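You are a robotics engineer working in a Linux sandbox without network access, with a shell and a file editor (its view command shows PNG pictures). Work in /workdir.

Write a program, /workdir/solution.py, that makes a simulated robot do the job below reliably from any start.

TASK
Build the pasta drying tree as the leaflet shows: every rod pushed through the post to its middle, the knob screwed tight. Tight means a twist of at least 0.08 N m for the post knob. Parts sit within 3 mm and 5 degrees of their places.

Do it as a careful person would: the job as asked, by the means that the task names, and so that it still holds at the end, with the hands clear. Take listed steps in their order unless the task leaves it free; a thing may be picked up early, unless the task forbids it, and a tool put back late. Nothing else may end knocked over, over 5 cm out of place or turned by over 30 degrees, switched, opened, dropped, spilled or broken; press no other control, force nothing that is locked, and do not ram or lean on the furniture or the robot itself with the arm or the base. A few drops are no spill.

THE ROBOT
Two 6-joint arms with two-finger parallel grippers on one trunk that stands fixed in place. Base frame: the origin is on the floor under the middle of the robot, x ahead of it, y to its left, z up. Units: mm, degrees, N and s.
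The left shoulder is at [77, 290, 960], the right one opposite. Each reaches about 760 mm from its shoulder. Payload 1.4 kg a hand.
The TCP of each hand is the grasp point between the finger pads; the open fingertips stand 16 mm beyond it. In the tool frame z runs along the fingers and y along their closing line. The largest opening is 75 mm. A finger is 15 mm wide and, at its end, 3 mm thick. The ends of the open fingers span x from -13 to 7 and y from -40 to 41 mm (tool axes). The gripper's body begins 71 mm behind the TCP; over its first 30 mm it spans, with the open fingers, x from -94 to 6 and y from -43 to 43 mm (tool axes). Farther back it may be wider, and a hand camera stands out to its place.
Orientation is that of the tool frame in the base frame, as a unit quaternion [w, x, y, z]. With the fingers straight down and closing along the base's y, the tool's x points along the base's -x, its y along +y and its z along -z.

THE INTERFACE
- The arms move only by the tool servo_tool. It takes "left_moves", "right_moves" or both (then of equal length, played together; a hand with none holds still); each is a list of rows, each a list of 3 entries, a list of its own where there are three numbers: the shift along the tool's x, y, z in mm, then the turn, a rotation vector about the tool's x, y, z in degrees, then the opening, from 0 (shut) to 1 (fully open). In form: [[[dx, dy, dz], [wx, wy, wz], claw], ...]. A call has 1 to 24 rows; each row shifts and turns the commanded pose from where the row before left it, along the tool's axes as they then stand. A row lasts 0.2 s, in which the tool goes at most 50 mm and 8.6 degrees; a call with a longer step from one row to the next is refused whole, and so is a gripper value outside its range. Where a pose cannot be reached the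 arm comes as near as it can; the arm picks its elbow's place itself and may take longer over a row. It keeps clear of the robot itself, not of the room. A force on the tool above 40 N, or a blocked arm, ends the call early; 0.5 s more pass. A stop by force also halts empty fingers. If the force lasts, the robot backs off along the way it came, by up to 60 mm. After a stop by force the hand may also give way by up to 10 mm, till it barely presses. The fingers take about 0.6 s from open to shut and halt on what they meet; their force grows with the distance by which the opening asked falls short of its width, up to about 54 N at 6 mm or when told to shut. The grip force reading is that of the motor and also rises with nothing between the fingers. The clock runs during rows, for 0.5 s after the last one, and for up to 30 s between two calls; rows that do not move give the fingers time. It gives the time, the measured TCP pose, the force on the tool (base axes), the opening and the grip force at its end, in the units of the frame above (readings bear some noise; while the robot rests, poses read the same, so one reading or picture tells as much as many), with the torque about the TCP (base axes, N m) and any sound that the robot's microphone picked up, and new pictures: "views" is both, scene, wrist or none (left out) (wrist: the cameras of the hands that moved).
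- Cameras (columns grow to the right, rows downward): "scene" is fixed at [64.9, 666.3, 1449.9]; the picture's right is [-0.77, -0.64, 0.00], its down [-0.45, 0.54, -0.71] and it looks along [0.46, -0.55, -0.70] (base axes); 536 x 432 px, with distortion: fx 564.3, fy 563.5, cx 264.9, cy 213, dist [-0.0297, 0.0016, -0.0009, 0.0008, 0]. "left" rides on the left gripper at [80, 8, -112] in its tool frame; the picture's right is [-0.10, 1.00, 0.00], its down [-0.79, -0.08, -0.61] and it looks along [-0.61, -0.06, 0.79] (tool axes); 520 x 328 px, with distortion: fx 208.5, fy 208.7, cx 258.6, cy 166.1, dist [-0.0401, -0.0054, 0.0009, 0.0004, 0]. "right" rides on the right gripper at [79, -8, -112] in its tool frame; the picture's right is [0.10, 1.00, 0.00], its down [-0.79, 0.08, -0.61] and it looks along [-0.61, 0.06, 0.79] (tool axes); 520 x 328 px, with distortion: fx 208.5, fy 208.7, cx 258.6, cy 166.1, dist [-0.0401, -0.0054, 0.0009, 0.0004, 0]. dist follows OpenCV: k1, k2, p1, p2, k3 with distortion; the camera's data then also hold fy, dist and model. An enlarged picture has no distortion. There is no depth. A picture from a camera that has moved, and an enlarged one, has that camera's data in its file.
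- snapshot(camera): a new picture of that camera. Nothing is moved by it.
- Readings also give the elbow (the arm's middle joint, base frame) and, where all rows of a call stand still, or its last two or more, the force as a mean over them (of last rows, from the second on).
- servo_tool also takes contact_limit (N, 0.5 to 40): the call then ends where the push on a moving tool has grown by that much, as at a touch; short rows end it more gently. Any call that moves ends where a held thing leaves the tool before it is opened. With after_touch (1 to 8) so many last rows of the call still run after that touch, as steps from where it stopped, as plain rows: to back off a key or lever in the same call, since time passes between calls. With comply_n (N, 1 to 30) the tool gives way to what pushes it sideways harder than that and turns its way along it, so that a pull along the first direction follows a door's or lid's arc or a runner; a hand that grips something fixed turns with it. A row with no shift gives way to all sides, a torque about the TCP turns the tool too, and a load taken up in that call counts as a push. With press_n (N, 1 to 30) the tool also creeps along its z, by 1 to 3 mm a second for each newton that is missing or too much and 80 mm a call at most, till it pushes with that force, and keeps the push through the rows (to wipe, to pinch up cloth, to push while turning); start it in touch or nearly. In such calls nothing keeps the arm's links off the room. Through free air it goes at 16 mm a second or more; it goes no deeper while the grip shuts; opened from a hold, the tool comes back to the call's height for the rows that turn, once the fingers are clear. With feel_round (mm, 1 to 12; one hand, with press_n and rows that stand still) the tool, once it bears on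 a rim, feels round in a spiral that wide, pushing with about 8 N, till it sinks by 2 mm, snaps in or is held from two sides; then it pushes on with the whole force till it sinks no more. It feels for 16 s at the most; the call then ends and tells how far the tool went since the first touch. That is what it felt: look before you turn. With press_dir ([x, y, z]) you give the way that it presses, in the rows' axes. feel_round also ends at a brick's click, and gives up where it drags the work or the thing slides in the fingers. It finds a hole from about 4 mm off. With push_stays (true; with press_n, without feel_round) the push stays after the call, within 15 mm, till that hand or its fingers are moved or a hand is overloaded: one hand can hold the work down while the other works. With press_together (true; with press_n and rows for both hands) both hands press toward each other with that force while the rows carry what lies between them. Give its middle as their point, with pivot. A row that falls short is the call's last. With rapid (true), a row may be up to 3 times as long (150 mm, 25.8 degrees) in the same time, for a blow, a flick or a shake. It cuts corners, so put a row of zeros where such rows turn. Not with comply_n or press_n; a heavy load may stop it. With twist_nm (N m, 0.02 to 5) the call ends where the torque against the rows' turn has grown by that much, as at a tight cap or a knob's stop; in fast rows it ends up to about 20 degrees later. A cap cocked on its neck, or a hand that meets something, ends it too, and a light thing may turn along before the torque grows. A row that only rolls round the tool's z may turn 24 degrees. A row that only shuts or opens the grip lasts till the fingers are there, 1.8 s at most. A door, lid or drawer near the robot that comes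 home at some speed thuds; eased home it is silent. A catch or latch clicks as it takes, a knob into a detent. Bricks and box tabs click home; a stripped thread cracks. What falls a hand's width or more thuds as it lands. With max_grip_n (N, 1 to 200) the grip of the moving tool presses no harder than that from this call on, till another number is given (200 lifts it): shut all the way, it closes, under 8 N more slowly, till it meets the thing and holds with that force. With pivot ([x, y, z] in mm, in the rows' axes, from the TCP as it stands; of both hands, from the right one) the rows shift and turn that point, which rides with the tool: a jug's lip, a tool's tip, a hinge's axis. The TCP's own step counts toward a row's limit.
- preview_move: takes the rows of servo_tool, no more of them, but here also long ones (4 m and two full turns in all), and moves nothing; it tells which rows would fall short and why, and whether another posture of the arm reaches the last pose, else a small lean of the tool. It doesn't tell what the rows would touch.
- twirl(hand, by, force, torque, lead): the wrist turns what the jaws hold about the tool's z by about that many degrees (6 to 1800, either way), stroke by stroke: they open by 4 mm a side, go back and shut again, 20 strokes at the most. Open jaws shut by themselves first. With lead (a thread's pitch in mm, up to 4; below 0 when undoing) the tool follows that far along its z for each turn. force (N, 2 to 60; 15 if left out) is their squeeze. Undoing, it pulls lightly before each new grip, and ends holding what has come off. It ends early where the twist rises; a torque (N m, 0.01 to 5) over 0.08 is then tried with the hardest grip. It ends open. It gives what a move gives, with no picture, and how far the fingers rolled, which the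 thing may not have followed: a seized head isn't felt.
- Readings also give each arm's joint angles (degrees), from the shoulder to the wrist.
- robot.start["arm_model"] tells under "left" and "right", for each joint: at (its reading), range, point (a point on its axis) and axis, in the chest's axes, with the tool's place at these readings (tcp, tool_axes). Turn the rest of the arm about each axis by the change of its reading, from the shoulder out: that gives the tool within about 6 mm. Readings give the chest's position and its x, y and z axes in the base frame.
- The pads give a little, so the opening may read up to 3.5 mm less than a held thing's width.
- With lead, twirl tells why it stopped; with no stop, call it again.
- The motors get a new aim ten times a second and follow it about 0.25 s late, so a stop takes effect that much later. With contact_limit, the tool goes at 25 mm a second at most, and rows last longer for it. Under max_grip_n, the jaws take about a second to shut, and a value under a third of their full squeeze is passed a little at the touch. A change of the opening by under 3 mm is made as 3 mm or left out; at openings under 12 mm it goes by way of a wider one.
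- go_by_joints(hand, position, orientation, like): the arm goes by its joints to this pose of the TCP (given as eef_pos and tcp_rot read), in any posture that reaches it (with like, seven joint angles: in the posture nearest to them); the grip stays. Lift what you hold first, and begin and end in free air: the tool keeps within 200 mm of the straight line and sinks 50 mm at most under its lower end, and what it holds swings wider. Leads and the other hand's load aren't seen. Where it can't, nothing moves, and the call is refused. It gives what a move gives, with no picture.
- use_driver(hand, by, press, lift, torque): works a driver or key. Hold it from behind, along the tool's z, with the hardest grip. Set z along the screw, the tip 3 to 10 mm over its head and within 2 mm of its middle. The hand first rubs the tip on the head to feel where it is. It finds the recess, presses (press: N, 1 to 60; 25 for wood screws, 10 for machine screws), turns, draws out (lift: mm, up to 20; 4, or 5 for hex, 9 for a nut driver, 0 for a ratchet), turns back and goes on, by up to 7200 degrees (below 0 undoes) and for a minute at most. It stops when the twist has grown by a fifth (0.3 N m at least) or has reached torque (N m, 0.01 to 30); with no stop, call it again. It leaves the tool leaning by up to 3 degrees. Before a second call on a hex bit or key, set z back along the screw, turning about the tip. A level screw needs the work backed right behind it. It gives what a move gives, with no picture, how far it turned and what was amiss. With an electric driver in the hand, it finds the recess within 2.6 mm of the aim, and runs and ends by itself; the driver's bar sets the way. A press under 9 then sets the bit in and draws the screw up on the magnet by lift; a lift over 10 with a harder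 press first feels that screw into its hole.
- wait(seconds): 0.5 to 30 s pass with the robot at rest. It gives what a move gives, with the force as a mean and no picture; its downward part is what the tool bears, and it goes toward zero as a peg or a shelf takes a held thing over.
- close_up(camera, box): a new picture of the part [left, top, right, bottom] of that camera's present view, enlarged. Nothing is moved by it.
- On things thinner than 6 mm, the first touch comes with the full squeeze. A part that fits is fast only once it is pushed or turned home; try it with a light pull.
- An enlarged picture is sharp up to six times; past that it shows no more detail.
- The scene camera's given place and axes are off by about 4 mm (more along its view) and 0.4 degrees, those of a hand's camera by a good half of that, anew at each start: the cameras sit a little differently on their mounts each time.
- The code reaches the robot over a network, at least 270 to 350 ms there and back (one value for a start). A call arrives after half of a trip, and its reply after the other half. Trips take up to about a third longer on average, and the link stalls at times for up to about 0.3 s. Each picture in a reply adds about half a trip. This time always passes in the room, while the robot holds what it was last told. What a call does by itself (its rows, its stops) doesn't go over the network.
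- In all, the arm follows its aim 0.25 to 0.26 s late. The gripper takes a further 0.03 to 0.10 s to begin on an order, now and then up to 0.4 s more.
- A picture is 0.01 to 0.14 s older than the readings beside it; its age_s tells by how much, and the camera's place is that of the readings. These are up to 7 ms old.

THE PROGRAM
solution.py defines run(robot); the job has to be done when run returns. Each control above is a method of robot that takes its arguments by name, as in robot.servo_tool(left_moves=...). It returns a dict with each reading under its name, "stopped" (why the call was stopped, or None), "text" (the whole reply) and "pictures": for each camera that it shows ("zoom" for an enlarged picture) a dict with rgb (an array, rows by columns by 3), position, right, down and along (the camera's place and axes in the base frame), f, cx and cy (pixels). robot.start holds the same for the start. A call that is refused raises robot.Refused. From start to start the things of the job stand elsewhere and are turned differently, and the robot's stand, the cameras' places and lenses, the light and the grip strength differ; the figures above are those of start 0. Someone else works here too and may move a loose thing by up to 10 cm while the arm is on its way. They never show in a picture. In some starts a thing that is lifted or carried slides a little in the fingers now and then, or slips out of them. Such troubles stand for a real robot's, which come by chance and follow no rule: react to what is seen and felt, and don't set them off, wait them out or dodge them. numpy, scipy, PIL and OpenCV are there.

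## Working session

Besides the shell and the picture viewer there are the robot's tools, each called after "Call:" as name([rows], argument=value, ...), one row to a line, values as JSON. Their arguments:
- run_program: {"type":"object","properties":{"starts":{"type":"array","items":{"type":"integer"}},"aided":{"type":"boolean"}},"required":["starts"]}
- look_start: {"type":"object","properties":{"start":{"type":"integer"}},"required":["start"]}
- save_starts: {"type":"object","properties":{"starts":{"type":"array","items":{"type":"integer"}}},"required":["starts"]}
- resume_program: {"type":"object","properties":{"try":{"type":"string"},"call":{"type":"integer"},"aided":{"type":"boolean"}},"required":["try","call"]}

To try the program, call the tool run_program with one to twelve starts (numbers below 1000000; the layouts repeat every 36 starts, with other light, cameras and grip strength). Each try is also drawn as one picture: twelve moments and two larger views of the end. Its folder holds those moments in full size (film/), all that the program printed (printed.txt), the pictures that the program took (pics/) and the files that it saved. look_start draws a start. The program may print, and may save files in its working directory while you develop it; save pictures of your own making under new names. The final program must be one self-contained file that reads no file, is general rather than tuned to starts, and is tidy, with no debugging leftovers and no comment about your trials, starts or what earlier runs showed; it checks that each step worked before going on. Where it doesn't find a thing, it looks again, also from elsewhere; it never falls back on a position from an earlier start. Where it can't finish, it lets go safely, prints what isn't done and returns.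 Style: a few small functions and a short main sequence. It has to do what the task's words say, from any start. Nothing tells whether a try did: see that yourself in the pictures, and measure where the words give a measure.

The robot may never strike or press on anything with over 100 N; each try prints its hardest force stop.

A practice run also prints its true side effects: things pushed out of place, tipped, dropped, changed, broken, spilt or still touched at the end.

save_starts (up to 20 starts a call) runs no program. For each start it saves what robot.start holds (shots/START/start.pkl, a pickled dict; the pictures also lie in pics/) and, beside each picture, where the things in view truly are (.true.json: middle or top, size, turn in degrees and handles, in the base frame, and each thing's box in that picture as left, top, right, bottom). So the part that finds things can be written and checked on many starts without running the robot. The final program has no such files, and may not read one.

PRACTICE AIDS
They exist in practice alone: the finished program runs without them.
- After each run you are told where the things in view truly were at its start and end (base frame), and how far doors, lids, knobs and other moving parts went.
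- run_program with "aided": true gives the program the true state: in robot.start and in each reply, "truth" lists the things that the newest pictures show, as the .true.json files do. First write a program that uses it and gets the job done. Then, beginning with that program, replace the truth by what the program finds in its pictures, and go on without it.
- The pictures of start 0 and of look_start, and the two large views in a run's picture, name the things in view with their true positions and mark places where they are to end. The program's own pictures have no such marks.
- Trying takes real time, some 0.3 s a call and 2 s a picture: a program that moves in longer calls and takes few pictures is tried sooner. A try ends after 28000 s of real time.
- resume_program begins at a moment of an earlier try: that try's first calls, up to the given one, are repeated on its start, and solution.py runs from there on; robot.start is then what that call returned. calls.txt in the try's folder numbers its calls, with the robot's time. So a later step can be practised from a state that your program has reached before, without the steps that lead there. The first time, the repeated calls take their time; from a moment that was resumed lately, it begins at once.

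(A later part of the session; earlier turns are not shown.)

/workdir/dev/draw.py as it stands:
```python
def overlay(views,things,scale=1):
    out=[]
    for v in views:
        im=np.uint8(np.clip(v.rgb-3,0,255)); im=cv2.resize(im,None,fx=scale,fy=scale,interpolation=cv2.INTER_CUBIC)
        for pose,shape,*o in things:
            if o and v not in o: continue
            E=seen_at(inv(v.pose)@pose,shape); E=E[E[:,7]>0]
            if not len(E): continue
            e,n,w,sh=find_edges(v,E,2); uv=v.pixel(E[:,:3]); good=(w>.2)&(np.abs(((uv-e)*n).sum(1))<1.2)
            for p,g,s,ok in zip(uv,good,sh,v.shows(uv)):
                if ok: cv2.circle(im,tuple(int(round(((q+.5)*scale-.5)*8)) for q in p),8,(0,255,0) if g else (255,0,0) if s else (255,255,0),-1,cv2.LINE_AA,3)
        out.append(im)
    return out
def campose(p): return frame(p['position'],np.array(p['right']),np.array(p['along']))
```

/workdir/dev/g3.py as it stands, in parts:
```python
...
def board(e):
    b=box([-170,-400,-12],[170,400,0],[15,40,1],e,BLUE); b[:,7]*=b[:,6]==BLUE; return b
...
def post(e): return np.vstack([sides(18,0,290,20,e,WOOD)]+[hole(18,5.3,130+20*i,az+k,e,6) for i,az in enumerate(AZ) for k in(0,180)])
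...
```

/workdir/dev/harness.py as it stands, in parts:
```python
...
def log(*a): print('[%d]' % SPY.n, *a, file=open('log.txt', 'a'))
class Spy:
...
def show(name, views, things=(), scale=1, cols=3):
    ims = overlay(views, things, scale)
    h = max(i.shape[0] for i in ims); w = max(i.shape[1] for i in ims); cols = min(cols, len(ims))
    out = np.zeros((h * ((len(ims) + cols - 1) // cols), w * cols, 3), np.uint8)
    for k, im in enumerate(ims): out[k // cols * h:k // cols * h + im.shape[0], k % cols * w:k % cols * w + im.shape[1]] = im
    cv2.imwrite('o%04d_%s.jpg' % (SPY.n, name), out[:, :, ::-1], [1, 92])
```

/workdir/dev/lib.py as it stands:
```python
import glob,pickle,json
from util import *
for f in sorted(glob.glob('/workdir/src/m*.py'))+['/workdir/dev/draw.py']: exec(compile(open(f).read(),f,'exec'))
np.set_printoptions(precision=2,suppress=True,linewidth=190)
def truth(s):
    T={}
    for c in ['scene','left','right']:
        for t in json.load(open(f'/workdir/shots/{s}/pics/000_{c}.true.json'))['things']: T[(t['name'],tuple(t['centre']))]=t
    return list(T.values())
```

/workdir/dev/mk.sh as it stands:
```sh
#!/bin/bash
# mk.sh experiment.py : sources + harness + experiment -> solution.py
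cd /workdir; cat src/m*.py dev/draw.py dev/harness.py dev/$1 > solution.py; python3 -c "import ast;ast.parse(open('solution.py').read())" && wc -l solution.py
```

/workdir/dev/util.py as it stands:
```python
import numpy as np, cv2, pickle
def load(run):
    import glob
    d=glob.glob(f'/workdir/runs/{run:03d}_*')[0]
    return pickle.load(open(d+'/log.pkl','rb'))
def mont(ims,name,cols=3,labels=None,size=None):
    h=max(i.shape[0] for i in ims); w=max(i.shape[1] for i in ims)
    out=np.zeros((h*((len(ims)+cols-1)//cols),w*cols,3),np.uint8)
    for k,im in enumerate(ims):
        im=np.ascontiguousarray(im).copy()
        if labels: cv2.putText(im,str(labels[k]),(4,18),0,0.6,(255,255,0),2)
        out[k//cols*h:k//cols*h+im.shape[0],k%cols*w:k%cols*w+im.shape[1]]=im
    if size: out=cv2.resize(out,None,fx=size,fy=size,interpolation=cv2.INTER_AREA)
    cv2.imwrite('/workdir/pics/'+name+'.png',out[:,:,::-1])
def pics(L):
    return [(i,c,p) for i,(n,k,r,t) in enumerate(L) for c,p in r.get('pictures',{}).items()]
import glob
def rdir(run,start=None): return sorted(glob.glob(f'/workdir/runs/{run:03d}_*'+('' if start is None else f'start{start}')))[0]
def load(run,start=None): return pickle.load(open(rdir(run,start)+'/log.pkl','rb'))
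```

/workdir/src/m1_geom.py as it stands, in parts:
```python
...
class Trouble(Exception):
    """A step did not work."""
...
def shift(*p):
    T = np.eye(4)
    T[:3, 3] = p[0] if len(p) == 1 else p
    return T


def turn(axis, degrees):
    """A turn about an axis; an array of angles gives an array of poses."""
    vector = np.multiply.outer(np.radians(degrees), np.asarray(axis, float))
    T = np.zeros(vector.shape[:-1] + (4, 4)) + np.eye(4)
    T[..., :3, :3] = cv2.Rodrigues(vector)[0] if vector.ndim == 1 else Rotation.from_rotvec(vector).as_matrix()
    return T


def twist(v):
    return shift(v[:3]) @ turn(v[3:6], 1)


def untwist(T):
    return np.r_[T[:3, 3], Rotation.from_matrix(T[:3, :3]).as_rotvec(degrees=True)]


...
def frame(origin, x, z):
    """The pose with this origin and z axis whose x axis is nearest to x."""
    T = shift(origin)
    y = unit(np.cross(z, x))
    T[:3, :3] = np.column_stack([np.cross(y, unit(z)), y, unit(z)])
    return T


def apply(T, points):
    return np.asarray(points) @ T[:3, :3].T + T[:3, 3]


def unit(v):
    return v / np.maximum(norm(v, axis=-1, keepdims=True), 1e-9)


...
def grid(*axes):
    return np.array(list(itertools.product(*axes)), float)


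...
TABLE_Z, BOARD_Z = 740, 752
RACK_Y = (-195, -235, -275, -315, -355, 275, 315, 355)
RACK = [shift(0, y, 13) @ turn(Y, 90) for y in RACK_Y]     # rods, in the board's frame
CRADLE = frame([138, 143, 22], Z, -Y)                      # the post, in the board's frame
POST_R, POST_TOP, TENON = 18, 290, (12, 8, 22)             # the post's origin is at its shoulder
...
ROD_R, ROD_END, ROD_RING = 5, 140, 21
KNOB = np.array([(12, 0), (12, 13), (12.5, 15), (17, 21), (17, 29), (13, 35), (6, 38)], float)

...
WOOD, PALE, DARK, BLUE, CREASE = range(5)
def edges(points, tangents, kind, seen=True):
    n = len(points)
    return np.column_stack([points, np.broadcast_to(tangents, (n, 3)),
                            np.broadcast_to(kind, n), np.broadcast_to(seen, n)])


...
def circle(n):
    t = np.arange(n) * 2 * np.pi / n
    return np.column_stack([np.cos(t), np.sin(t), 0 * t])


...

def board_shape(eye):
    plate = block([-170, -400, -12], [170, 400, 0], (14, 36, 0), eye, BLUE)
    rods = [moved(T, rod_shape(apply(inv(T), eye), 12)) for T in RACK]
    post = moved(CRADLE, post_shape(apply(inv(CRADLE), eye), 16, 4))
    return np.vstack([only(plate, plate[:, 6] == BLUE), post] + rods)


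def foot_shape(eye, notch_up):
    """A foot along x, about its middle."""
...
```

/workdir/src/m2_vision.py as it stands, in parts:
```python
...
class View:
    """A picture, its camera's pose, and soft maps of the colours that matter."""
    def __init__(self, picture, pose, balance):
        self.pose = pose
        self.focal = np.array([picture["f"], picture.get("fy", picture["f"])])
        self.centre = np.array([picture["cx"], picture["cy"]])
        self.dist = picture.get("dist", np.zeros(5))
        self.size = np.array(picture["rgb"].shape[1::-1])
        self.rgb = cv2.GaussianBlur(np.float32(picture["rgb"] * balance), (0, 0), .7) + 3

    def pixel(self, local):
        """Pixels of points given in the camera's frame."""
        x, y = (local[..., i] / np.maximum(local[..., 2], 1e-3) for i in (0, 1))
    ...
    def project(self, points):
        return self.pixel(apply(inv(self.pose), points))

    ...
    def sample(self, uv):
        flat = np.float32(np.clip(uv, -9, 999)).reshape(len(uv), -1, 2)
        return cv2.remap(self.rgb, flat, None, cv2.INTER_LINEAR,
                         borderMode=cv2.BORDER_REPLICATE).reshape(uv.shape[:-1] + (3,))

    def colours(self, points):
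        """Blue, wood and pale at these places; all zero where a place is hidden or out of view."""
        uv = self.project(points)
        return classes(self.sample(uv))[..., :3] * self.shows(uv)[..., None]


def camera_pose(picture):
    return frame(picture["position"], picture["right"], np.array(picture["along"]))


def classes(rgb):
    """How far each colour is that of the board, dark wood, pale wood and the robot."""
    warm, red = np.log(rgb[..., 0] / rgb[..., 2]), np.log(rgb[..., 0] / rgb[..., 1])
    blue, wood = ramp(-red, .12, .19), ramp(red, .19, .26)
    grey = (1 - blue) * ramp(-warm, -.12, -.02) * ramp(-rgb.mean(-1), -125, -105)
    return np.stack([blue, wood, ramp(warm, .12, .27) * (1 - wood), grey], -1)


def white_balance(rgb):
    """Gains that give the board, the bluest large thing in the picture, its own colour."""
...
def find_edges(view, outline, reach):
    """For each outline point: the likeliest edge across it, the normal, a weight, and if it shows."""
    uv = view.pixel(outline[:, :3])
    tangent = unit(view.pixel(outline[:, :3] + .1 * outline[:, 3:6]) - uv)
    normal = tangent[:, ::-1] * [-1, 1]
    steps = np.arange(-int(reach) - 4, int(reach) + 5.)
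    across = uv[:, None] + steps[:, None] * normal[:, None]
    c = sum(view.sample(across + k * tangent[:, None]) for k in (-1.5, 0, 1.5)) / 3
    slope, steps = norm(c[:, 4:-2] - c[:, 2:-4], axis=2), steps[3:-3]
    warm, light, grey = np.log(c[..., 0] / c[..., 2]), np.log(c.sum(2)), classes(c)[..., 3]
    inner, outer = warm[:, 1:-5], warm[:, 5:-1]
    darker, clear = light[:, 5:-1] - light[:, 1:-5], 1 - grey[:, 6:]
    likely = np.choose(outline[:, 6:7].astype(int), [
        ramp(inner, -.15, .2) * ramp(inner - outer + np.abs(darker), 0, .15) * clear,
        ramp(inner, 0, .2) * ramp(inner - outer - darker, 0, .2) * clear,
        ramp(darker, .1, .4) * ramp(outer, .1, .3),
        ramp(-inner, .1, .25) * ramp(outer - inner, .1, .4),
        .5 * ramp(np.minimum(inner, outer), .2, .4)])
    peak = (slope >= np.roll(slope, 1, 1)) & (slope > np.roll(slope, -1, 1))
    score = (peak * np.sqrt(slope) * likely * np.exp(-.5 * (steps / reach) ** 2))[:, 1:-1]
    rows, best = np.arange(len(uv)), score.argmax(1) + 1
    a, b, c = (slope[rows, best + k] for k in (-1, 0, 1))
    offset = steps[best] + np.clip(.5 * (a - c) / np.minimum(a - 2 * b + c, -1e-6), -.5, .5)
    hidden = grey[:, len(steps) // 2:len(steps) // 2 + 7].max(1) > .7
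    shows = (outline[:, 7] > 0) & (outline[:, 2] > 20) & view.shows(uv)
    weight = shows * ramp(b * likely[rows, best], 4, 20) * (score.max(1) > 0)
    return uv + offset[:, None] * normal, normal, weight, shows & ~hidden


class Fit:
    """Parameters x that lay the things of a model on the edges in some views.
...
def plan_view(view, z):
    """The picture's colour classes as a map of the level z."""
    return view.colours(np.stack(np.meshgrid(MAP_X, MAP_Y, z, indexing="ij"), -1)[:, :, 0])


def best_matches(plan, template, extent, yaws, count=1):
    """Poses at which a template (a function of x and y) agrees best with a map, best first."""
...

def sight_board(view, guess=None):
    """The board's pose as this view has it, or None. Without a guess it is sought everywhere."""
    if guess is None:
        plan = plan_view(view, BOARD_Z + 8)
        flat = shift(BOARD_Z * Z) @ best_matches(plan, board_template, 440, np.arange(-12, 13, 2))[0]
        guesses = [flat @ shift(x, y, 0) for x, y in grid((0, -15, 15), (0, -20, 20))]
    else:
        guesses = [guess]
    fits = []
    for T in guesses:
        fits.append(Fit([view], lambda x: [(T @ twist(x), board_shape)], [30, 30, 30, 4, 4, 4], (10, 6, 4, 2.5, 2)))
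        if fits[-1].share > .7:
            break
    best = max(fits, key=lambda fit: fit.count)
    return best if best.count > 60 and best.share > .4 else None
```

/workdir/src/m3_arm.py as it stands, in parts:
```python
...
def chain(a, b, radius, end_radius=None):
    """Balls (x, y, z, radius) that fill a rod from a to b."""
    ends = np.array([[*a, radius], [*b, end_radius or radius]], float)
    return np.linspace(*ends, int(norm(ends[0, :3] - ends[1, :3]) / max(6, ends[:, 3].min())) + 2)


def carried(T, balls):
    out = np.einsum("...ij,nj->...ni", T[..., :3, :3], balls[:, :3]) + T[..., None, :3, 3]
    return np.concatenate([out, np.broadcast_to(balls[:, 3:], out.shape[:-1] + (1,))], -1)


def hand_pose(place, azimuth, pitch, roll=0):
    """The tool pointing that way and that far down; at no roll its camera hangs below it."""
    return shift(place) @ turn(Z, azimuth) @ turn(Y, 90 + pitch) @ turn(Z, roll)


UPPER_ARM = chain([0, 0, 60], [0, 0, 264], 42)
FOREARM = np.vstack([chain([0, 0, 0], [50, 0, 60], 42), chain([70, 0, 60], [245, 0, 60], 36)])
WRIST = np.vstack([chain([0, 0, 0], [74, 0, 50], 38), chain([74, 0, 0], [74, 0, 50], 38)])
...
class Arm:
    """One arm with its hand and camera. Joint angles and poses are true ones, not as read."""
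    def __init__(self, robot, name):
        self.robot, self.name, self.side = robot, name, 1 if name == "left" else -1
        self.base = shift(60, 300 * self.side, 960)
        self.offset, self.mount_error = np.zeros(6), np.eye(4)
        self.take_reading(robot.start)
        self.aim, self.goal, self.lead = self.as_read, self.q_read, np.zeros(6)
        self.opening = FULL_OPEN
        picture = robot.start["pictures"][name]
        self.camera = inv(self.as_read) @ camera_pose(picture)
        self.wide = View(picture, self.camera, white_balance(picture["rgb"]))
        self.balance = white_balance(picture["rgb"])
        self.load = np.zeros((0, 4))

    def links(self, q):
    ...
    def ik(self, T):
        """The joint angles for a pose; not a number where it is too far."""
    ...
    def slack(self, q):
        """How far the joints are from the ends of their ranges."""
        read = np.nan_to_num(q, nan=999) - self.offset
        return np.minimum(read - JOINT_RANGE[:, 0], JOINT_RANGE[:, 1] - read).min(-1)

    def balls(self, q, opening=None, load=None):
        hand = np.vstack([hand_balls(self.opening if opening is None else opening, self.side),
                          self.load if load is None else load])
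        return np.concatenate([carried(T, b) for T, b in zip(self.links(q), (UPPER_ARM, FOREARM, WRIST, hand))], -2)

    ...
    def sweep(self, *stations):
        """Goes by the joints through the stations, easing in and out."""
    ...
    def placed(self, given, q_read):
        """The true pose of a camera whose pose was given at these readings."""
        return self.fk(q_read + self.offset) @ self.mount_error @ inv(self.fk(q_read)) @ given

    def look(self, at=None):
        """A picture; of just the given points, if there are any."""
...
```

View /workdir/pics/a.png

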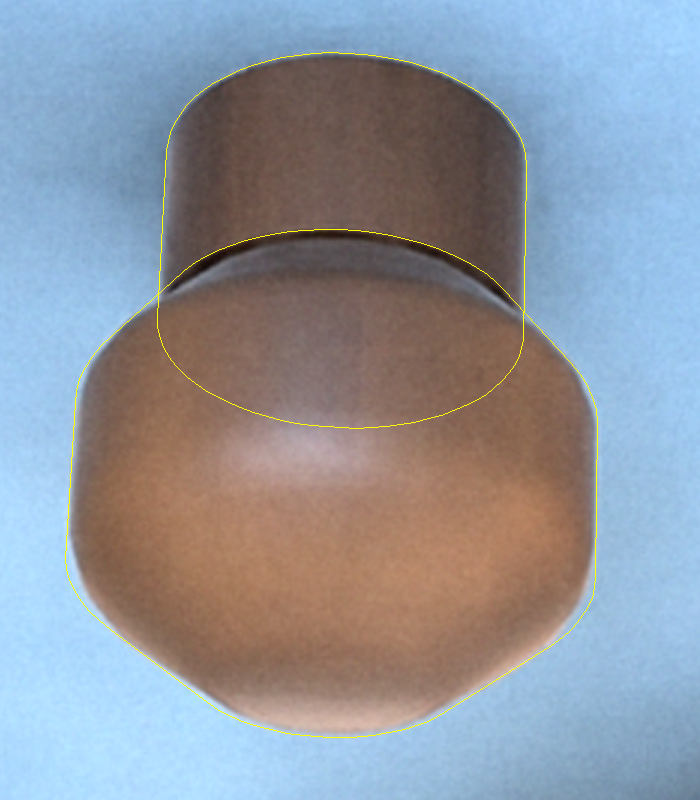

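```bash
cd /workdir; python3 - <<'E'
s=open('src/m1_geom.py').read()
s=s.replace('''KNOB = np.array([(12, 0), (12, 13), (12.5, 15), (17, 21), (17, 29), (13, 35), (6, 38)], float)''','''KNOB = [(12, 0), (12, 13)], [(11, 13.5), (17, 20), (17, 29), (15, 32.5), (8, 38)]   # radius and height''')
s=s.replace('''def board_shape(eye):''','''def turned_shape(profiles, eye, n, kind):
    """The outline of convex bodies turned about z."""
    to_eye = inv(frame(eye, X + .3 * Y + .1 * Z, -eye))

    def flat(points):
        local = apply(to_eye, points)
        return np.float32(local[:, :2] / local[:, 2:] * 1e3)

    bodies = [np.vstack([r * circle(48) + z * Z for r, z in profile]) for profile in profiles]
    hulls = [b[cv2.convexHull(flat(b), clockwise=True, returnPoints=False)[:, 0]] for b in bodies]
    out = []
    for hull in hulls:
        side = np.roll(hull, -1, 0) - hull
        run = np.r_[0, np.cumsum(norm(np.roll(flat(hull), -1, 0) - flat(hull), axis=1))]
        k, part = np.divmod(np.interp(np.arange(n) / n * run[-1], run, np.arange(len(run))), 1)
        points = hull[k.astype(int)] + part[:, None] * side[k.astype(int)]
        others = [flat(h) for h in hulls if h is not hull]
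        free = [all(cv2.pointPolygonTest(h, tuple(p.tolist()), False) < 0 for h in others) for p in flat(points)]
        out.append(edges(points, unit(side[k.astype(int)]), kind, free))
    return np.vstack(out)


def knob_shape(eye):
    return turned_shape(KNOB, eye, 40, WOOD)


def board_shape(eye):''')
open('src/m1_geom.py','w').write(s)
E
cat > src/m4_cell.py <<'E'


# ---------------------------------------------------------------- the work place

class Part:
    """A part of the kit: its outline, the balls that fill it, and where it was last seen."""

    def __init__(self, name, shape, balls):
        self.name, self.shape, self.balls = name, shape, balls
        self.lies, self.hand = None, None

    @property
    def pose(self):
        return self.lies if self.hand is None else self.hand.tool @ self.lies

    def put(self, pose, hand=None):
        self.lies, self.hand = pose if hand is None else inv(hand.tool) @ pose, hand


FOOT_BALLS = np.vstack([chain([-100, y, 0], [100, y, 0], 14) for y in (-10, 10)])
POST_BALLS = chain([0, 0, -8], [0, 0, POST_TOP - 6], POST_R + 2)
ROD_BALLS = chain([0, 0, -136], [0, 0, 136], 6)
KNOB_BALLS = np.array([[0, 0, 8, 14], [0, 0, 24, 18.]])


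class Cell:
    """The robot, the board and the parts."""

    def __init__(self, robot):
        self.robot = robot
        self.arms = self.left, self.right = Arm(robot, "left"), Arm(robot, "right")
        self.lower = Part("lower foot", lambda eye: foot_shape(eye, True), FOOT_BALLS)
        self.cross = Part("cross foot", lambda eye: foot_shape(eye, False), FOOT_BALLS)
        self.post = Part("post", post_shape, POST_BALLS)
        self.knob = Part("knob", knob_shape, KNOB_BALLS)
        self.rods = [Part(f"rod {k + 1}", rod_shape, ROD_BALLS) for k in range(len(RACK))]
        self.parts = [self.lower, self.cross, self.post, self.knob] + self.rods
        self.board = None
        self.random = np.random.default_rng(0)

    def other(self, arm):
        return self.right if arm is self.left else self.left

    def load(self, arm):
        return np.vstack([np.zeros((0, 4))] + [carried(p.lies, p.balls) for p in self.parts if p.hand is arm])

    def obstacles(self, arm, ignore=()):
        other = self.other(arm)
        return np.vstack([other.balls(other.q)] + [
            carried(p.pose, p.balls) for p in self.parts
            if p.lies is not None and p.hand is not arm and p not in ignore])

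    def clearance(self, arm, q, obstacles, opening=None, load=None):
        """How far the arm and its load are from everything else, for each row of joint angles."""
        load = self.load(arm) if load is None else load
        balls = arm.balls(np.atleast_2d(q), opening, load)
        upper, links = len(UPPER_ARM), len(UPPER_ARM) + len(FOREARM) + len(WRIST)
        hand = balls.shape[1] - len(load)
        x, y, z, r = np.moveaxis(carried_each(inv(self.board), balls), -1, 0)
        room = np.minimum(np.minimum(z + 6, y + 416), 210 + .3 * z - x) - r      # board, wall, leaflet
        room[:, links:] = np.minimum(room, balls[..., 0] - r - 120)[:, links:]     # the robot's trunk
        return np.array([min(near, gap(b, obstacles), gap(b[links:], b[:upper]), gap(b[hand:], b[:links]))
                         for b, near in zip(balls, room[:, upper:].min(1))])

    def route(self, arm, goal, margin=22):
        """Stations on a free way to these joint angles. Near its ends the way may be as tight as they are."""
        start, obstacles = arm.q, self.obstacles(arm)
        tight = [(q, min(margin, self.clearance(arm, q, obstacles)[0] - 2)) for q in (start, goal)]

        def free(qs):
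            need = np.minimum(margin, np.min([c + .6 * np.abs(qs - q).max(1) for q, c in tight], 0))
            return all((self.clearance(arm, qs[k::4], obstacles) >= need[k::4]).all() for k in range(min(4, len(qs))))

        def joined(a, b):
            return free(np.linspace(a, b, int(norm((a - b) * TRAVEL) / 2) + 4))

        if joined(start, goal):
            return [goal]
        for spread in (8, 18, 30, 45):
            vias = start + self.random.random((60, 1)) * (goal - start) + self.random.normal(0, spread, (60, 6))
            vias = sorted((v for v in vias if arm.slack(v) > 3 and free(v[None])),
                          key=lambda v: norm((v - start) * TRAVEL) + norm((v - goal) * TRAVEL))
            out, home = [], []
            for via in vias:
                leaves, arrives = joined(start, via), joined(via, goal)
                if leaves and arrives:
                    return [via, goal]
                out += [via] * leaves
                home += [via] * arrives
            for a, b in itertools.product(out[:5], home[:5]):
                if joined(a, b):
                    return [a, b, goal]
        raise Trouble(f"no free way for the {arm.name} arm")

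    def travel(self, arm, pose):
        goal = arm.ik(pose)
        if arm.slack(goal) < 0:
            raise Trouble(f"out of the {arm.name} arm's reach")
        arm.sweep(*self.route(arm, goal))

    def park(self, arm):
        self.travel(arm, hand_pose([240, 270 * arm.side, 1000], -15 * arm.side, 90))


TRAVEL = np.array([1, 1, 1, .6, .6, .5])                    # how much each joint counts toward a way's length


def carried_each(T, balls):
    return np.concatenate([apply(T, balls[..., :3]), balls[..., 3:]], -1)


def gap(a, b):
    return (cdist(a[:, :3], b[:, :3]) - a[:, 3:] - b[:, 3]).min(initial=999)


# ---------------------------------------------------------------- the first look round

SURVEY = [(290, 270, 1000, 0, 90, 0), (360, 170, 980, -100, 90, 40), (380, 120, 890, -40, 50, 100),
          (380, 20, 880, -90, 50, 30), (330, 220, 890, -60, 50, -40), (400, 100, 890, -10, 60, 0),
          (390, 40, 910, -40, 90, -70), (350, 90, 920, -80, 100, -60), (270, 80, 960, 10, 50, 110)]


def calibrate(cell, sightings):
    """Fits the joints' offsets, the cameras' mounts and the board's place to sightings of the board."""
    ahead, spread = shift(0, 0, 200), np.array([1, 1, 1, 3, 3, 3, 2.5, 2.5, 2.5, .25, .25, .25] * 2)

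    def misfit(x):
        for arm, own in zip(cell.arms, x[:24].reshape(2, 12)):
            arm.offset, arm.mount_error = own[:6], twist(own[6:])
        cell.board = shift(x[24], x[25], BOARD_Z) @ turn(Z, x[26])
        errors = [untwist(inv(arm.placed(view.given, view.q_read) @ ahead) @ cell.board @ inv(seen) @ ahead)
                  for arm, view, seen in sightings]
        return np.r_[np.ravel(np.array(errors) * [1, 1, 1, 4, 4, 4]), x[:24] / spread]

    start = np.r_[np.zeros(24), cell.board[:2, 3], 0]
    misfit(least_squares(misfit, start, loss="soft_l1", max_nfev=25).x)
    for arm, view, _ in sightings:
        view.pose = arm.placed(view.given, view.q_read)


def survey(cell):
    """Looks at the board from many sides, calibrates both arms on it and returns the views."""
    first = [sight_board(View(p, camera_pose(p), white_balance(p["rgb"]))) for p in cell.robot.start["pictures"].values()]
    places = [fit.poses[0][:2, 3] for fit in first if fit]
    cell.board = shift(*(np.median(places, 0) if places else (400, 0)), BOARD_Z)
    sightings = []
    for arm in cell.arms:
        cell.park(cell.other(arm))
        for x, y, z, azimuth, pitch, roll in SURVEY:
            try:
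                cell.travel(arm, hand_pose([x, y * arm.side, z], azimuth * arm.side, pitch, roll * arm.side))
            except Trouble:
                continue
            view = arm.look()
            fit = sight_board(view, cell.board)
            if fit:
                sightings.append((arm, view, inv(view.pose) @ fit.poses[0]))
                calibrate(cell, sightings)
    cell.park(cell.right)
    if min(sum(s[0] is arm for s in sightings) for arm in cell.arms) < 4:
        raise Trouble("the board was not found")
    cell.post.put(cell.board @ CRADLE)
    for rod, place in zip(cell.rods, RACK):
        rod.put(cell.board @ place)
    return [view for _, view, _ in sightings]
E
python3 - <<'E'
s=open('/workdir/src/m2_vision.py').read()
a=s.index('def sight_board')
s=s[:a]+'''def sight_board(view, guess=None):
    """The board's pose as this view has it, or None."""
    def guesses():
        if guess is not None:
            yield guess
        plan = plan_view(view, BOARD_Z + 8)
        flat = shift(BOARD_Z * Z) @ best_matches(plan, board_template, 440, np.arange(-12, 13, 2))[0]
        yield from (flat @ shift(x, y, 0) for x, y in grid((0, -15, 15), (0, -20, 20)))

    fits = []
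    for T in guesses():
        fits.append(Fit([view], lambda x: [(T @ twist(x), board_shape)], [30, 30, 30, 4, 4, 4], (10, 6, 4, 2.5, 2)))
        if fits[-1].share > .8:
            break
    best = max(fits, key=lambda fit: fit.count)
    return best if best.count > 60 and best.share > .5 else None
'''
open('/workdir/src/m2_vision.py','w').write(s)
s=open('/workdir/src/m3_arm.py').read()
s=s.replace("        self.load = np.zeros((0, 4))\n","")
s=s.replace("def balls(self, q, opening=None, load=None):","def balls(self, q, opening=None, load=np.zeros((0, 4))):").replace('''self.side),
                          self.load if load is None else load])''','''self.side), load])''')
open('/workdir/src/m3_arm.py','w').write(s)
E
cat > dev/e2.py <<'E'
def run(robot):
    robot = Spy(robot); cell = Cell(robot); V = []
    try:
        t0 = time.process_time(); V = survey(cell)
        log('views', len(V), 'cpu', time.process_time() - t0, 'board', untwist(cell.board), robot.truth['dowel board'])
        for a in cell.arms: log(a.offset, untwist(a.mount_error))
        show('survey', V, [(cell.board, board_shape)], cols=4)
    except Exception: log(traceback.format_exc())
    finally: pickle.dump(([v.__dict__ for v in V], cell.board, robot.truth), open('out.pkl', 'wb'))
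E
dev/mk.sh e2.py
```

```text
818 solution.py
```

Call:
run_program(starts=[0,15], aided=true)

```text
start 0: the program ran to its end; ended at 121 s after 41 calls; force stops 0; side effects: none; picture: runs/009_start0/film.png
truly, at the start (base frame, mm): lower foot middle [411.0, 28.0, 764.0], turned 4.0 degrees; cross foot middle [450.0, 241.0, 764.0], turned 10.0 degrees; drilled post middle [622.0, 46.0, 774.0], turned -138.0 degrees; drying rod middle [488.0, 398.0, 765.0], turned -1.0 degrees; drying rod middle [487.0, 358.0, 765.0], turned -1.0 degrees; drying rod middle [487.0, 318.0, 765.0], turned -1.0 degrees; drying rod middle [482.0, -152.0, 765.0], turned -1.0 degrees; drying rod middle [481.0, -192.0, 765.0], turned -1.0 degrees; drying rod middle [481.0, -232.0, 765.0], turned -1.0 degrees; drying rod middle [480.0, -272.0, 765.0], turned -1.0 degrees; drying rod middle [480.0, -312.0, 765.0], turned -1.0 degrees; post knob middle [397.0, -80.0, 771.0], turned 164.0 degrees; dowel board middle [484.0, 43.0, 757.0], turned -91.0 degrees
truly, at the end (base frame, mm): lower foot middle [411.0, 28.0, 764.0], turned 4.0 degrees; cross foot middle [450.0, 241.0, 764.0], turned 10.0 degrees; drilled post middle [622.0, 46.0, 774.0], turned -138.0 degrees; drying rod middle [488.0, 398.0, 765.0], turned -1.0 degrees; drying rod middle [487.0, 358.0, 765.0], turned -1.0 degrees; drying rod middle [487.0, 318.0, 765.0], turned -1.0 degrees; drying rod middle [482.0, -152.0, 765.0], turned -1.0 degrees; drying rod middle [481.0, -192.0, 765.0], turned -1.0 degrees; drying rod middle [481.0, -232.0, 765.0], turned -1.0 degrees; drying rod middle [480.0, -272.0, 765.0], turned -1.0 degrees; drying rod middle [480.0, -312.0, 765.0], turned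 -1.0 degrees; post knob middle [397.0, -80.0, 771.0], turned 164.0 degrees; dowel board middle [484.0, 43.0, 757.0], turned -91.0 degrees

start 15: the program ran to its end; ended at 113 s after 41 calls; force stops 0; side effects: none; picture: runs/009_start15/film.png
truly, at the start (base frame, mm): lower foot middle [481.0, -51.0, 764.0], turned 113.0 degrees; cross foot middle [551.0, 428.0, 760.0], turned -179.0 degrees; drilled post middle [667.0, 22.0, 774.0], turned -136.0 degrees; drying rod middle [523.0, 369.0, 765.0], turned 1.0 degrees; drying rod middle [524.0, 329.0, 765.0], turned 1.0 degrees; drying rod middle [524.0, 289.0, 765.0], turned 1.0 degrees; drying rod middle [532.0, -181.0, 765.0], turned 1.0 degrees; drying rod middle [533.0, -221.0, 765.0], turned 1.0 degrees; drying rod middle [534.0, -261.0, 765.0], turned 1.0 degrees; drying rod middle [534.0, -301.0, 765.0], turned 1.0 degrees; drying rod middle [535.0, -341.0, 765.0], turned 1.0 degrees; post knob middle [363.0, -79.0, 771.0], turned -138.0 degrees; dowel board middle [529.0, 14.0, 757.0], turned -89.0 degrees
truly, at the end (base frame, mm): lower foot middle [481.0, -51.0, 764.0], turned 113.0 degrees; cross foot middle [551.0, 428.0, 760.0], turned -179.0 degrees; drilled post middle [667.0, 22.0, 774.0], turned -136.0 degrees; drying rod middle [523.0, 369.0, 765.0], turned 1.0 degrees; drying rod middle [524.0, 329.0, 765.0], turned 1.0 degrees; drying rod middle [524.0, 289.0, 765.0], turned 1.0 degrees; drying rod middle [532.0, -181.0, 765.0], turned 1.0 degrees; drying rod middle [533.0, -221.0, 765.0], turned 1.0 degrees; drying rod middle [534.0, -261.0, 765.0], turned 1.0 degrees; drying rod middle [534.0, -301.0, 765.0], turned 1.0 degrees; drying rod middle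 [535.0, -341.0, 765.0], turned 1.0 degrees; post knob middle [363.0, -79.0, 771.0], turned -138.0 degrees
```

```bash
cd /workdir; cat runs/009*/log.txt
```

```text
[41] views 18 cpu 21.361073294999997 board [485.03  48.88 752.     0.     0.    -0.16] {'name': 'dowel board', 'centre': [484.0, 43.0, 757.0], 'size': [800.0, 340.0, 34.0], 'yaw': -91.0, 'tilt': 0, 'foot_top_z': [740.0, 774.0]}
[41] [-0.22 -0.22  0.88 -0.27  0.72 -3.99] [-2.41 -0.16 -0.76  0.34  0.06  0.02]
[41] [-0.78  0.04  0.28 -0.99 -2.66 -2.23] [-2.12  6.94  5.96  0.03 -0.13 -0.03]
[41] views 18 cpu 18.156603232000002 board [534.27   8.66 752.     0.     0.     0.35] {'name': 'dowel board', 'centre': [529.0, 14.0, 757.0], 'size': [800.0, 340.0, 34.0], 'yaw': -89.0, 'tilt': 0, 'foot_top_z': [740.0, 774.0]}
[41] [ 0.47  0.26 -0.54 -1.07  0.1  -0.61] [ 0.06 -0.96 -1.96  0.29 -0.11  0.01]
[41] [-1.01 -0.41  0.95 -1.03 -0.62 -1.29] [-2.64  4.11 -0.14  0.1  -0.2  -0.03]
```

View /workdir/runs/009_start0/o0041_survey.jpg

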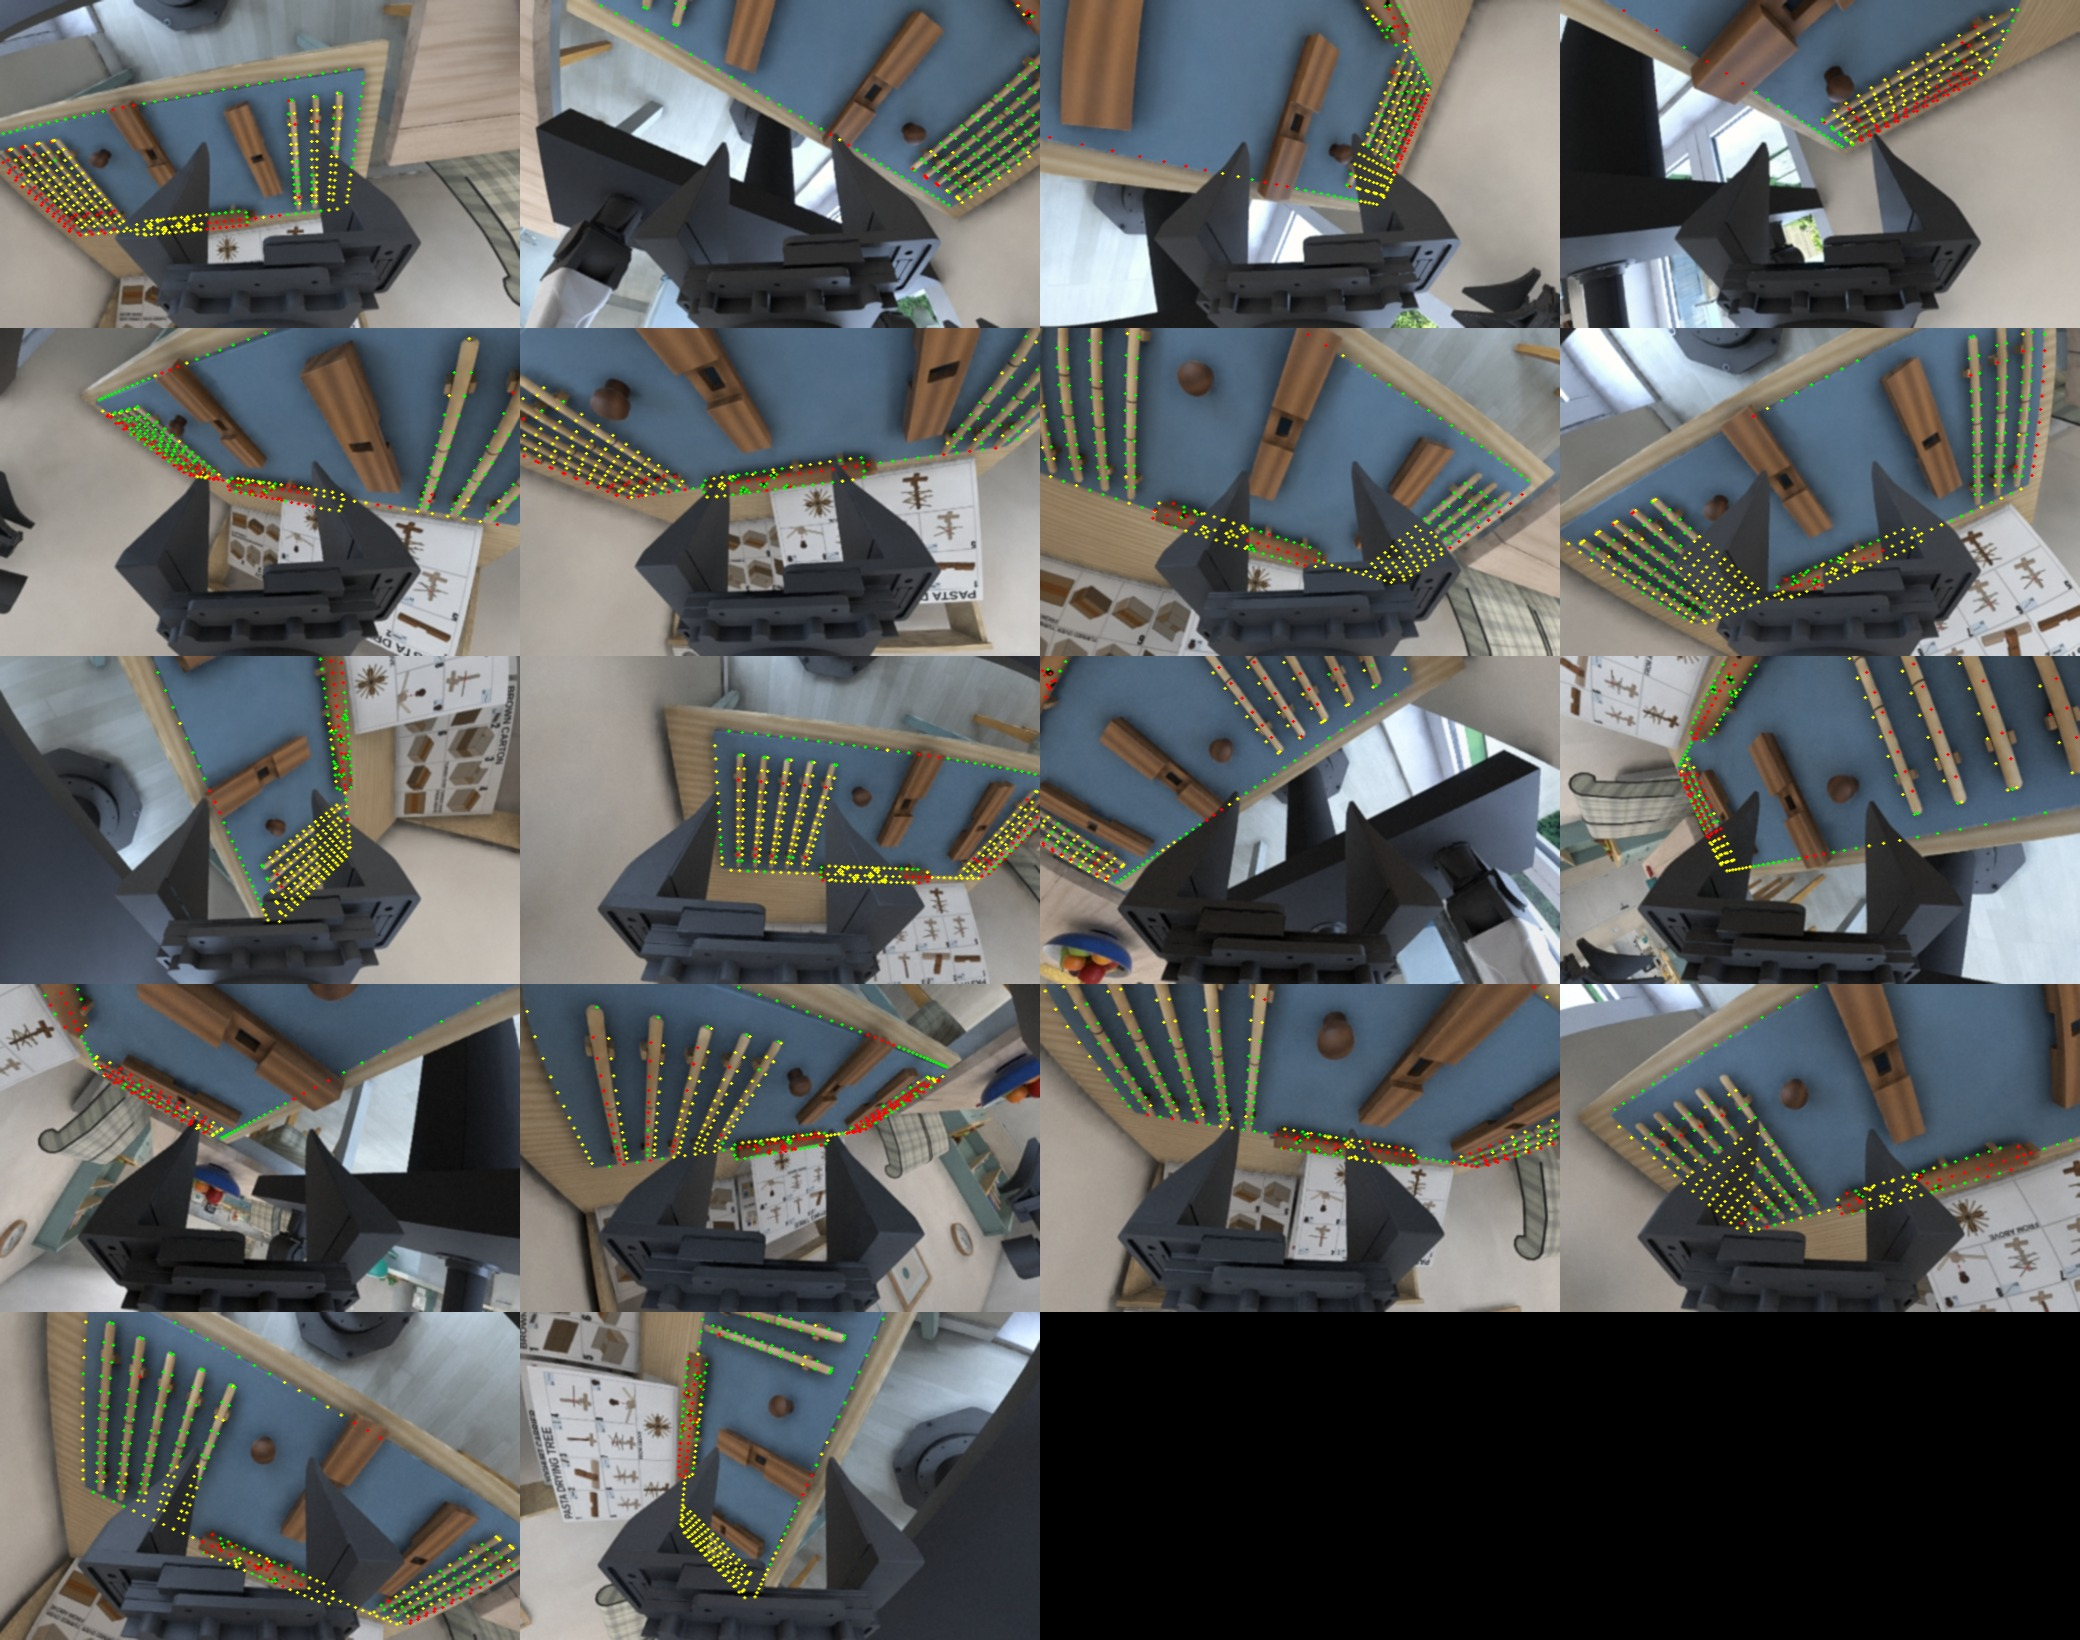

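```bash
cd /workdir; python3 - <<'E'
s=open('/workdir/src/m2_vision.py').read()
s=s.replace('''        self.rgb = cv2.GaussianBlur(np.float32(picture["rgb"] * balance), (0, 0), .7) + 3
''','''        rgb = cv2.GaussianBlur(np.float32(picture["rgb"] * balance), (0, 0), .7) + 3
        robot = cv2.morphologyEx(np.float32(classes(rgb)[..., 3]), cv2.MORPH_OPEN, np.ones((5, 5)))
        self.layers = np.dstack([rgb, robot])
''')
s=s.replace('''        return cv2.remap(self.rgb, flat, None, cv2.INTER_LINEAR,
                         borderMode=cv2.BORDER_REPLICATE).reshape(uv.shape[:-1] + (3,))''','''        return cv2.remap(self.layers, flat, None, cv2.INTER_LINEAR,
                         borderMode=cv2.BORDER_REPLICATE).reshape(uv.shape[:-1] + (4,))''')
s=s.replace("classes(self.sample(uv))[..., :3]","classes(self.sample(uv)[..., :3])[..., :3]")
s=s.replace('''    slope, steps = norm(c[:, 4:-2] - c[:, 2:-4], axis=2), steps[3:-3]
    warm, light, grey = np.log(c[..., 0] / c[..., 2]), np.log(c.sum(2)), classes(c)[..., 3]
''','''    c, grey = c[..., :3], c[..., 3]
    slope, steps = norm(c[:, 4:-2] - c[:, 2:-4], axis=2), steps[3:-3]
    warm, light = np.log(c[..., 0] / c[..., 2]), np.log(c.sum(2))
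''')
open('/workdir/src/m2_vision.py','w').write(s)
s=open('/workdir/dev/draw.py').read()
s=s.replace("v.rgb-3","v.layers[...,:3]*(150/np.percentile(v.layers[...,:3],85))-3")
open('/workdir/dev/draw.py','w').write(s)
E
cd dev; cat > t8.py <<'E'
from lib import *
import sys
def loadv(run,s):
    D,B,tr=pickle.load(open(rdir(run,s)+'/out.pkl','rb')); V=[]
    for d in D:
        v=View.__new__(View); v.__dict__=d
        if 'rgb' in d: v.layers=np.dstack([d['rgb'],cv2.morphologyEx(np.float32(classes(d['rgb'])[..., 3]), cv2.MORPH_OPEN, np.ones((5, 5)))])
        V.append(v)
    class Rb: start=pickle.load(open(f'../shots/{s}/start.pkl','rb'))
    c=Cell(Rb); c.board=B; return c,V,tr
def grav(a,q):
    def pot(q):
        u,f,w,t=a.links(q); return 1.0*apply(u,[0,0,150])[2]+.9*apply(f,[130,0,50])[2]+.4*apply(w,[60,0,30])[2]+.9*apply(t,[-40,0,-110])[2]
    return np.array([(pot(q+d)-pot(q))/np.radians(.01) for d in .01*np.eye(6)])*-9.81e-3
if __name__=='__main__':
  for s in (0,15):
    c,V,tr=loadv(9,s); S=[]
    rods=[t for t in truth(s) if t['name']=='drying rod']; ys=np.array([t['centre'][:2] for t in rods]); ys=ys[np.argsort(ys[:,1])]
    print('true board y',np.mean(ys[:,1]-np.sort(RACK_Y)) if len(ys)==8 else '', 'yaw',-np.degrees(np.polyfit(ys[:,1],ys[:,0],1)[0]),'x',np.polyval(np.polyfit(ys[:,1],ys[:,0],1),tr['dowel board']['centre'][1]))
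    for k,v in enumerate(V):
        f=sight_board(v,c.board); M=inv(v.pose)@f.poses[0]; a=c.arms[k//9]
        G=np.array([untwist(inv(M)@twist(d)@M)/1e-3 for d in 1e-3*np.eye(6)]).T
        S.append((a,v,M,inv(f.information),G,grav(a,v.q_read)))
    print([int(np.sqrt(np.trace(x[3][:3,:3]))*10) for x in S])
    for usegrav in (0,1):
      for fl in ((1,.2),(.5,.1)):
        W=[np.linalg.cholesky(inv(C*1.5**2+G@np.diag(np.square([fl[0]]*3+[fl[1]]*3))@G.T)).T for a,v,M,C,G,g in S]
        spread=np.array([1,1,1,3,3,3,2.5,2.5,2.5,.25,.25,.25]*2)
        def res(x):
            B=shift(x[24],x[25],752)@turn(Z,x[26]); out=[]
            for (a,v,M,C,G,g),w in zip(S,W):
                o=x[:12] if a is c.left else x[12:24]; a.offset=o[:6]+g*x[27:]*usegrav; a.mount_error=twist(o[6:])
                out.append(w@untwist(inv(M)@inv(a.placed(v.given,v.q_read))@B))
            return np.r_[np.ravel(out),x[:24]/spread,x[27:]/1]
        r=least_squares(res,np.r_[np.zeros(24),c.board[:2,3],0,np.zeros(6)],loss='soft_l1',f_scale=2)
        print(usegrav,fl,'cost %.1f'%r.cost,r.nfev,'board',r.x[24:27],'g',r.x[27:],'\n  ',r.x[:12],'\n  ',r.x[12:24])
    print(np.abs(res(r.x)[:108].reshape(-1,6)).max(1))
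E
python3 t8.py
```

```text
true board y 43.0 yaw -0.6367974303941389 x 483.8473888857881
[7, 12, 21, 31, 6, 12, 6, 6, 18, 7, 8, 5, 32, 6, 14, 11, 5, 16]
0 (1, 0.2) cost 60.6 14 board [484.63  46.85  -0.23] g [0. 0. 0. 0. 0. 0.] 
   [-0.3  -0.01  0.16  0.32  0.57 -4.12 -1.06 -1.72  0.38  0.26  0.07  0.04] 
   [-0.77  0.34  0.09 -0.8  -2.66 -2.09 -1.98  5.08  4.46 -0.12 -0.13 -0.04]
0 (0.5, 0.1) cost 98.5 15 board [483.23  46.42  -0.26] g [0. 0. 0. 0. 0. 0.] 
   [-0.32 -0.14  0.32  0.35  0.44 -4.16 -0.71 -2.18  0.34  0.22  0.03  0.04] 
   [-0.84  0.26  0.14 -0.64 -2.82 -2.11 -2.26  5.22  4.07 -0.08 -0.05 -0.04]
1 (1, 0.2) cost 57.9 13 board [485.    47.09  -0.21] g [-0.    0.03  0.05  0.35 -0.31  0.04] 
   [-0.35 -0.23 -0.22  0.34  0.57 -4.16 -0.97 -1.68  0.88  0.26  0.08  0.04] 
   [-0.76  0.13 -0.3  -0.79 -2.66 -2.11 -1.86  4.99  5.18 -0.11 -0.13 -0.04]
1 (0.5, 0.1) cost 91.4 14 board [483.74  46.96  -0.2 ] g [-0.    0.04  0.11  0.38 -0.09  0.18] 
   [-0.4  -0.51 -0.31  0.42  0.45 -4.19 -0.69 -2.1   1.18  0.24  0.06  0.04] 
   [-0.81 -0.09 -0.54 -0.58 -2.78 -2.16 -2.06  5.22  5.35 -0.1  -0.07 -0.04]
[2.37 1.84 1.75 3.58 2.54 1.28 1.52 2.47 2.18 2.56 2.75 1.57 3.73 3.34 1.4  2.04 2.32 2.2 ]
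true board y 14.0 yaw 0.9643632997615834 x 528.9703168313149
[8, 138, 22, 43, 6, 8, 8, 8, 17, 8, 32, 11, 32, 7, 6, 9, 6, 19]
0 (1, 0.2) cost 52.8 9 board [534.64  10.52   0.56] g [0. 0. 0. 0. 0. 0.] 
   [ 0.02 -0.05  0.19 -1.65 -0.3  -0.77  0.09 -0.76 -1.21  0.04 -0.08  0.01] 
   [-0.96 -0.15  0.61 -0.93 -0.66 -1.39 -2.96  4.56 -0.14  0.11 -0.14 -0.04]
0 (0.5, 0.1) cost 88.5 13 board [532.9   10.34   0.64] g [0. 0. 0. 0. 0. 0.] 
   [-0.03 -0.25  0.59 -1.8  -0.45 -0.74  0.34 -1.2  -1.71 -0.04 -0.12  0.01] 
   [-0.95 -0.22  0.74 -0.86 -0.76 -1.43 -2.88  4.39 -0.76  0.15 -0.17 -0.04]
1 (1, 0.2) cost 48.3 12 board [534.86  10.62   0.58] g [ 0.    0.04  0.11  0.38 -0.4  -0.1 ] 
   [-0.02 -0.4  -0.44 -1.61 -0.3  -0.8   0.22 -0.84 -0.64  0.05 -0.07  0.01] 
   [-0.97 -0.5  -0.01 -0.93 -0.65 -1.42 -2.91  4.48  0.55  0.1  -0.13 -0.04]
1 (0.5, 0.1) cost 74.4 21 board [533.02  10.47   0.67] g [ 0.    0.07  0.15  0.43 -0.17 -0.05] 
   [-0.09 -0.9  -0.21 -1.7  -0.45 -0.77  0.47 -1.43 -0.72 -0.01 -0.1   0.02] 
   [-0.94 -0.86 -0.04 -0.8  -0.72 -1.46 -2.79  4.36  0.44  0.09 -0.18 -0.04]
[2.08 2.4  2.44 4.68 1.38 1.93 2.89 2.86 2.87 1.58 0.81 1.75 7.11 1.8  0.89 1.49 2.4  1.45]
```

```bash
cd /workdir/dev; cat > t9.py <<'E'
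from lib import *
ims=[]
for s in (0,15,1,2,3,4):
  d=pickle.load(open(f'../shots/{s}/start.pkl','rb'))
  class Rb: start=d
  for h in('left','right'):
    a=Arm(Rb,h); v=a.wide; im=cv2.resize(np.uint8(np.clip(d['pictures'][h]['rgb']*1.7,0,255)),None,fx=3,fy=3,interpolation=cv2.INTER_CUBIC)
    for p in v.project([[0,37.5,16],[0,-37.5,16],[0,37.5,-50],[0,-37.5,-50]]): cv2.circle(im,tuple(np.int32(p*3+1).tolist()),3,(255,0,0),-1)
    ims.append(im[360:760,480:1080]); print(s,h,a.camera[:3,3],a.camera[:3,2]*100)
mont(ims,'a',4,size=.8)
E
python3 t9.py
```

```text
0 left [  79.29    8.12 -112.05] [-60.86  -6.03  79.12]
0 right [  79.55   -7.97 -112.31] [-60.89   5.89  79.11]
15 left [  79.48    8.03 -112.31] [-61.08  -6.11  78.94]
15 right [  79.79   -8.12 -112.25] [-60.96   5.92  79.05]
1 left [  80.19    7.66 -112.21] [-60.97  -5.8   79.05]
1 right [  79.31   -7.56 -112.11] [-60.98   5.91  79.03]
2 left [  79.8     8.49 -112.07] [-60.93  -5.98  79.07]
2 right [  79.31   -8.19 -112.13] [-60.84   6.18  79.12]
3 left [  79.25    8.28 -112.35] [-60.87  -6.06  79.11]
3 right [  79.52   -7.91 -112.42] [-60.96   5.87  79.05]
4 left [  79.6     7.35 -112.4 ] [-61.03  -5.89  79.  ]
4 right [  79.46   -7.78 -112.21] [-61.03   5.97  78.99]
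```

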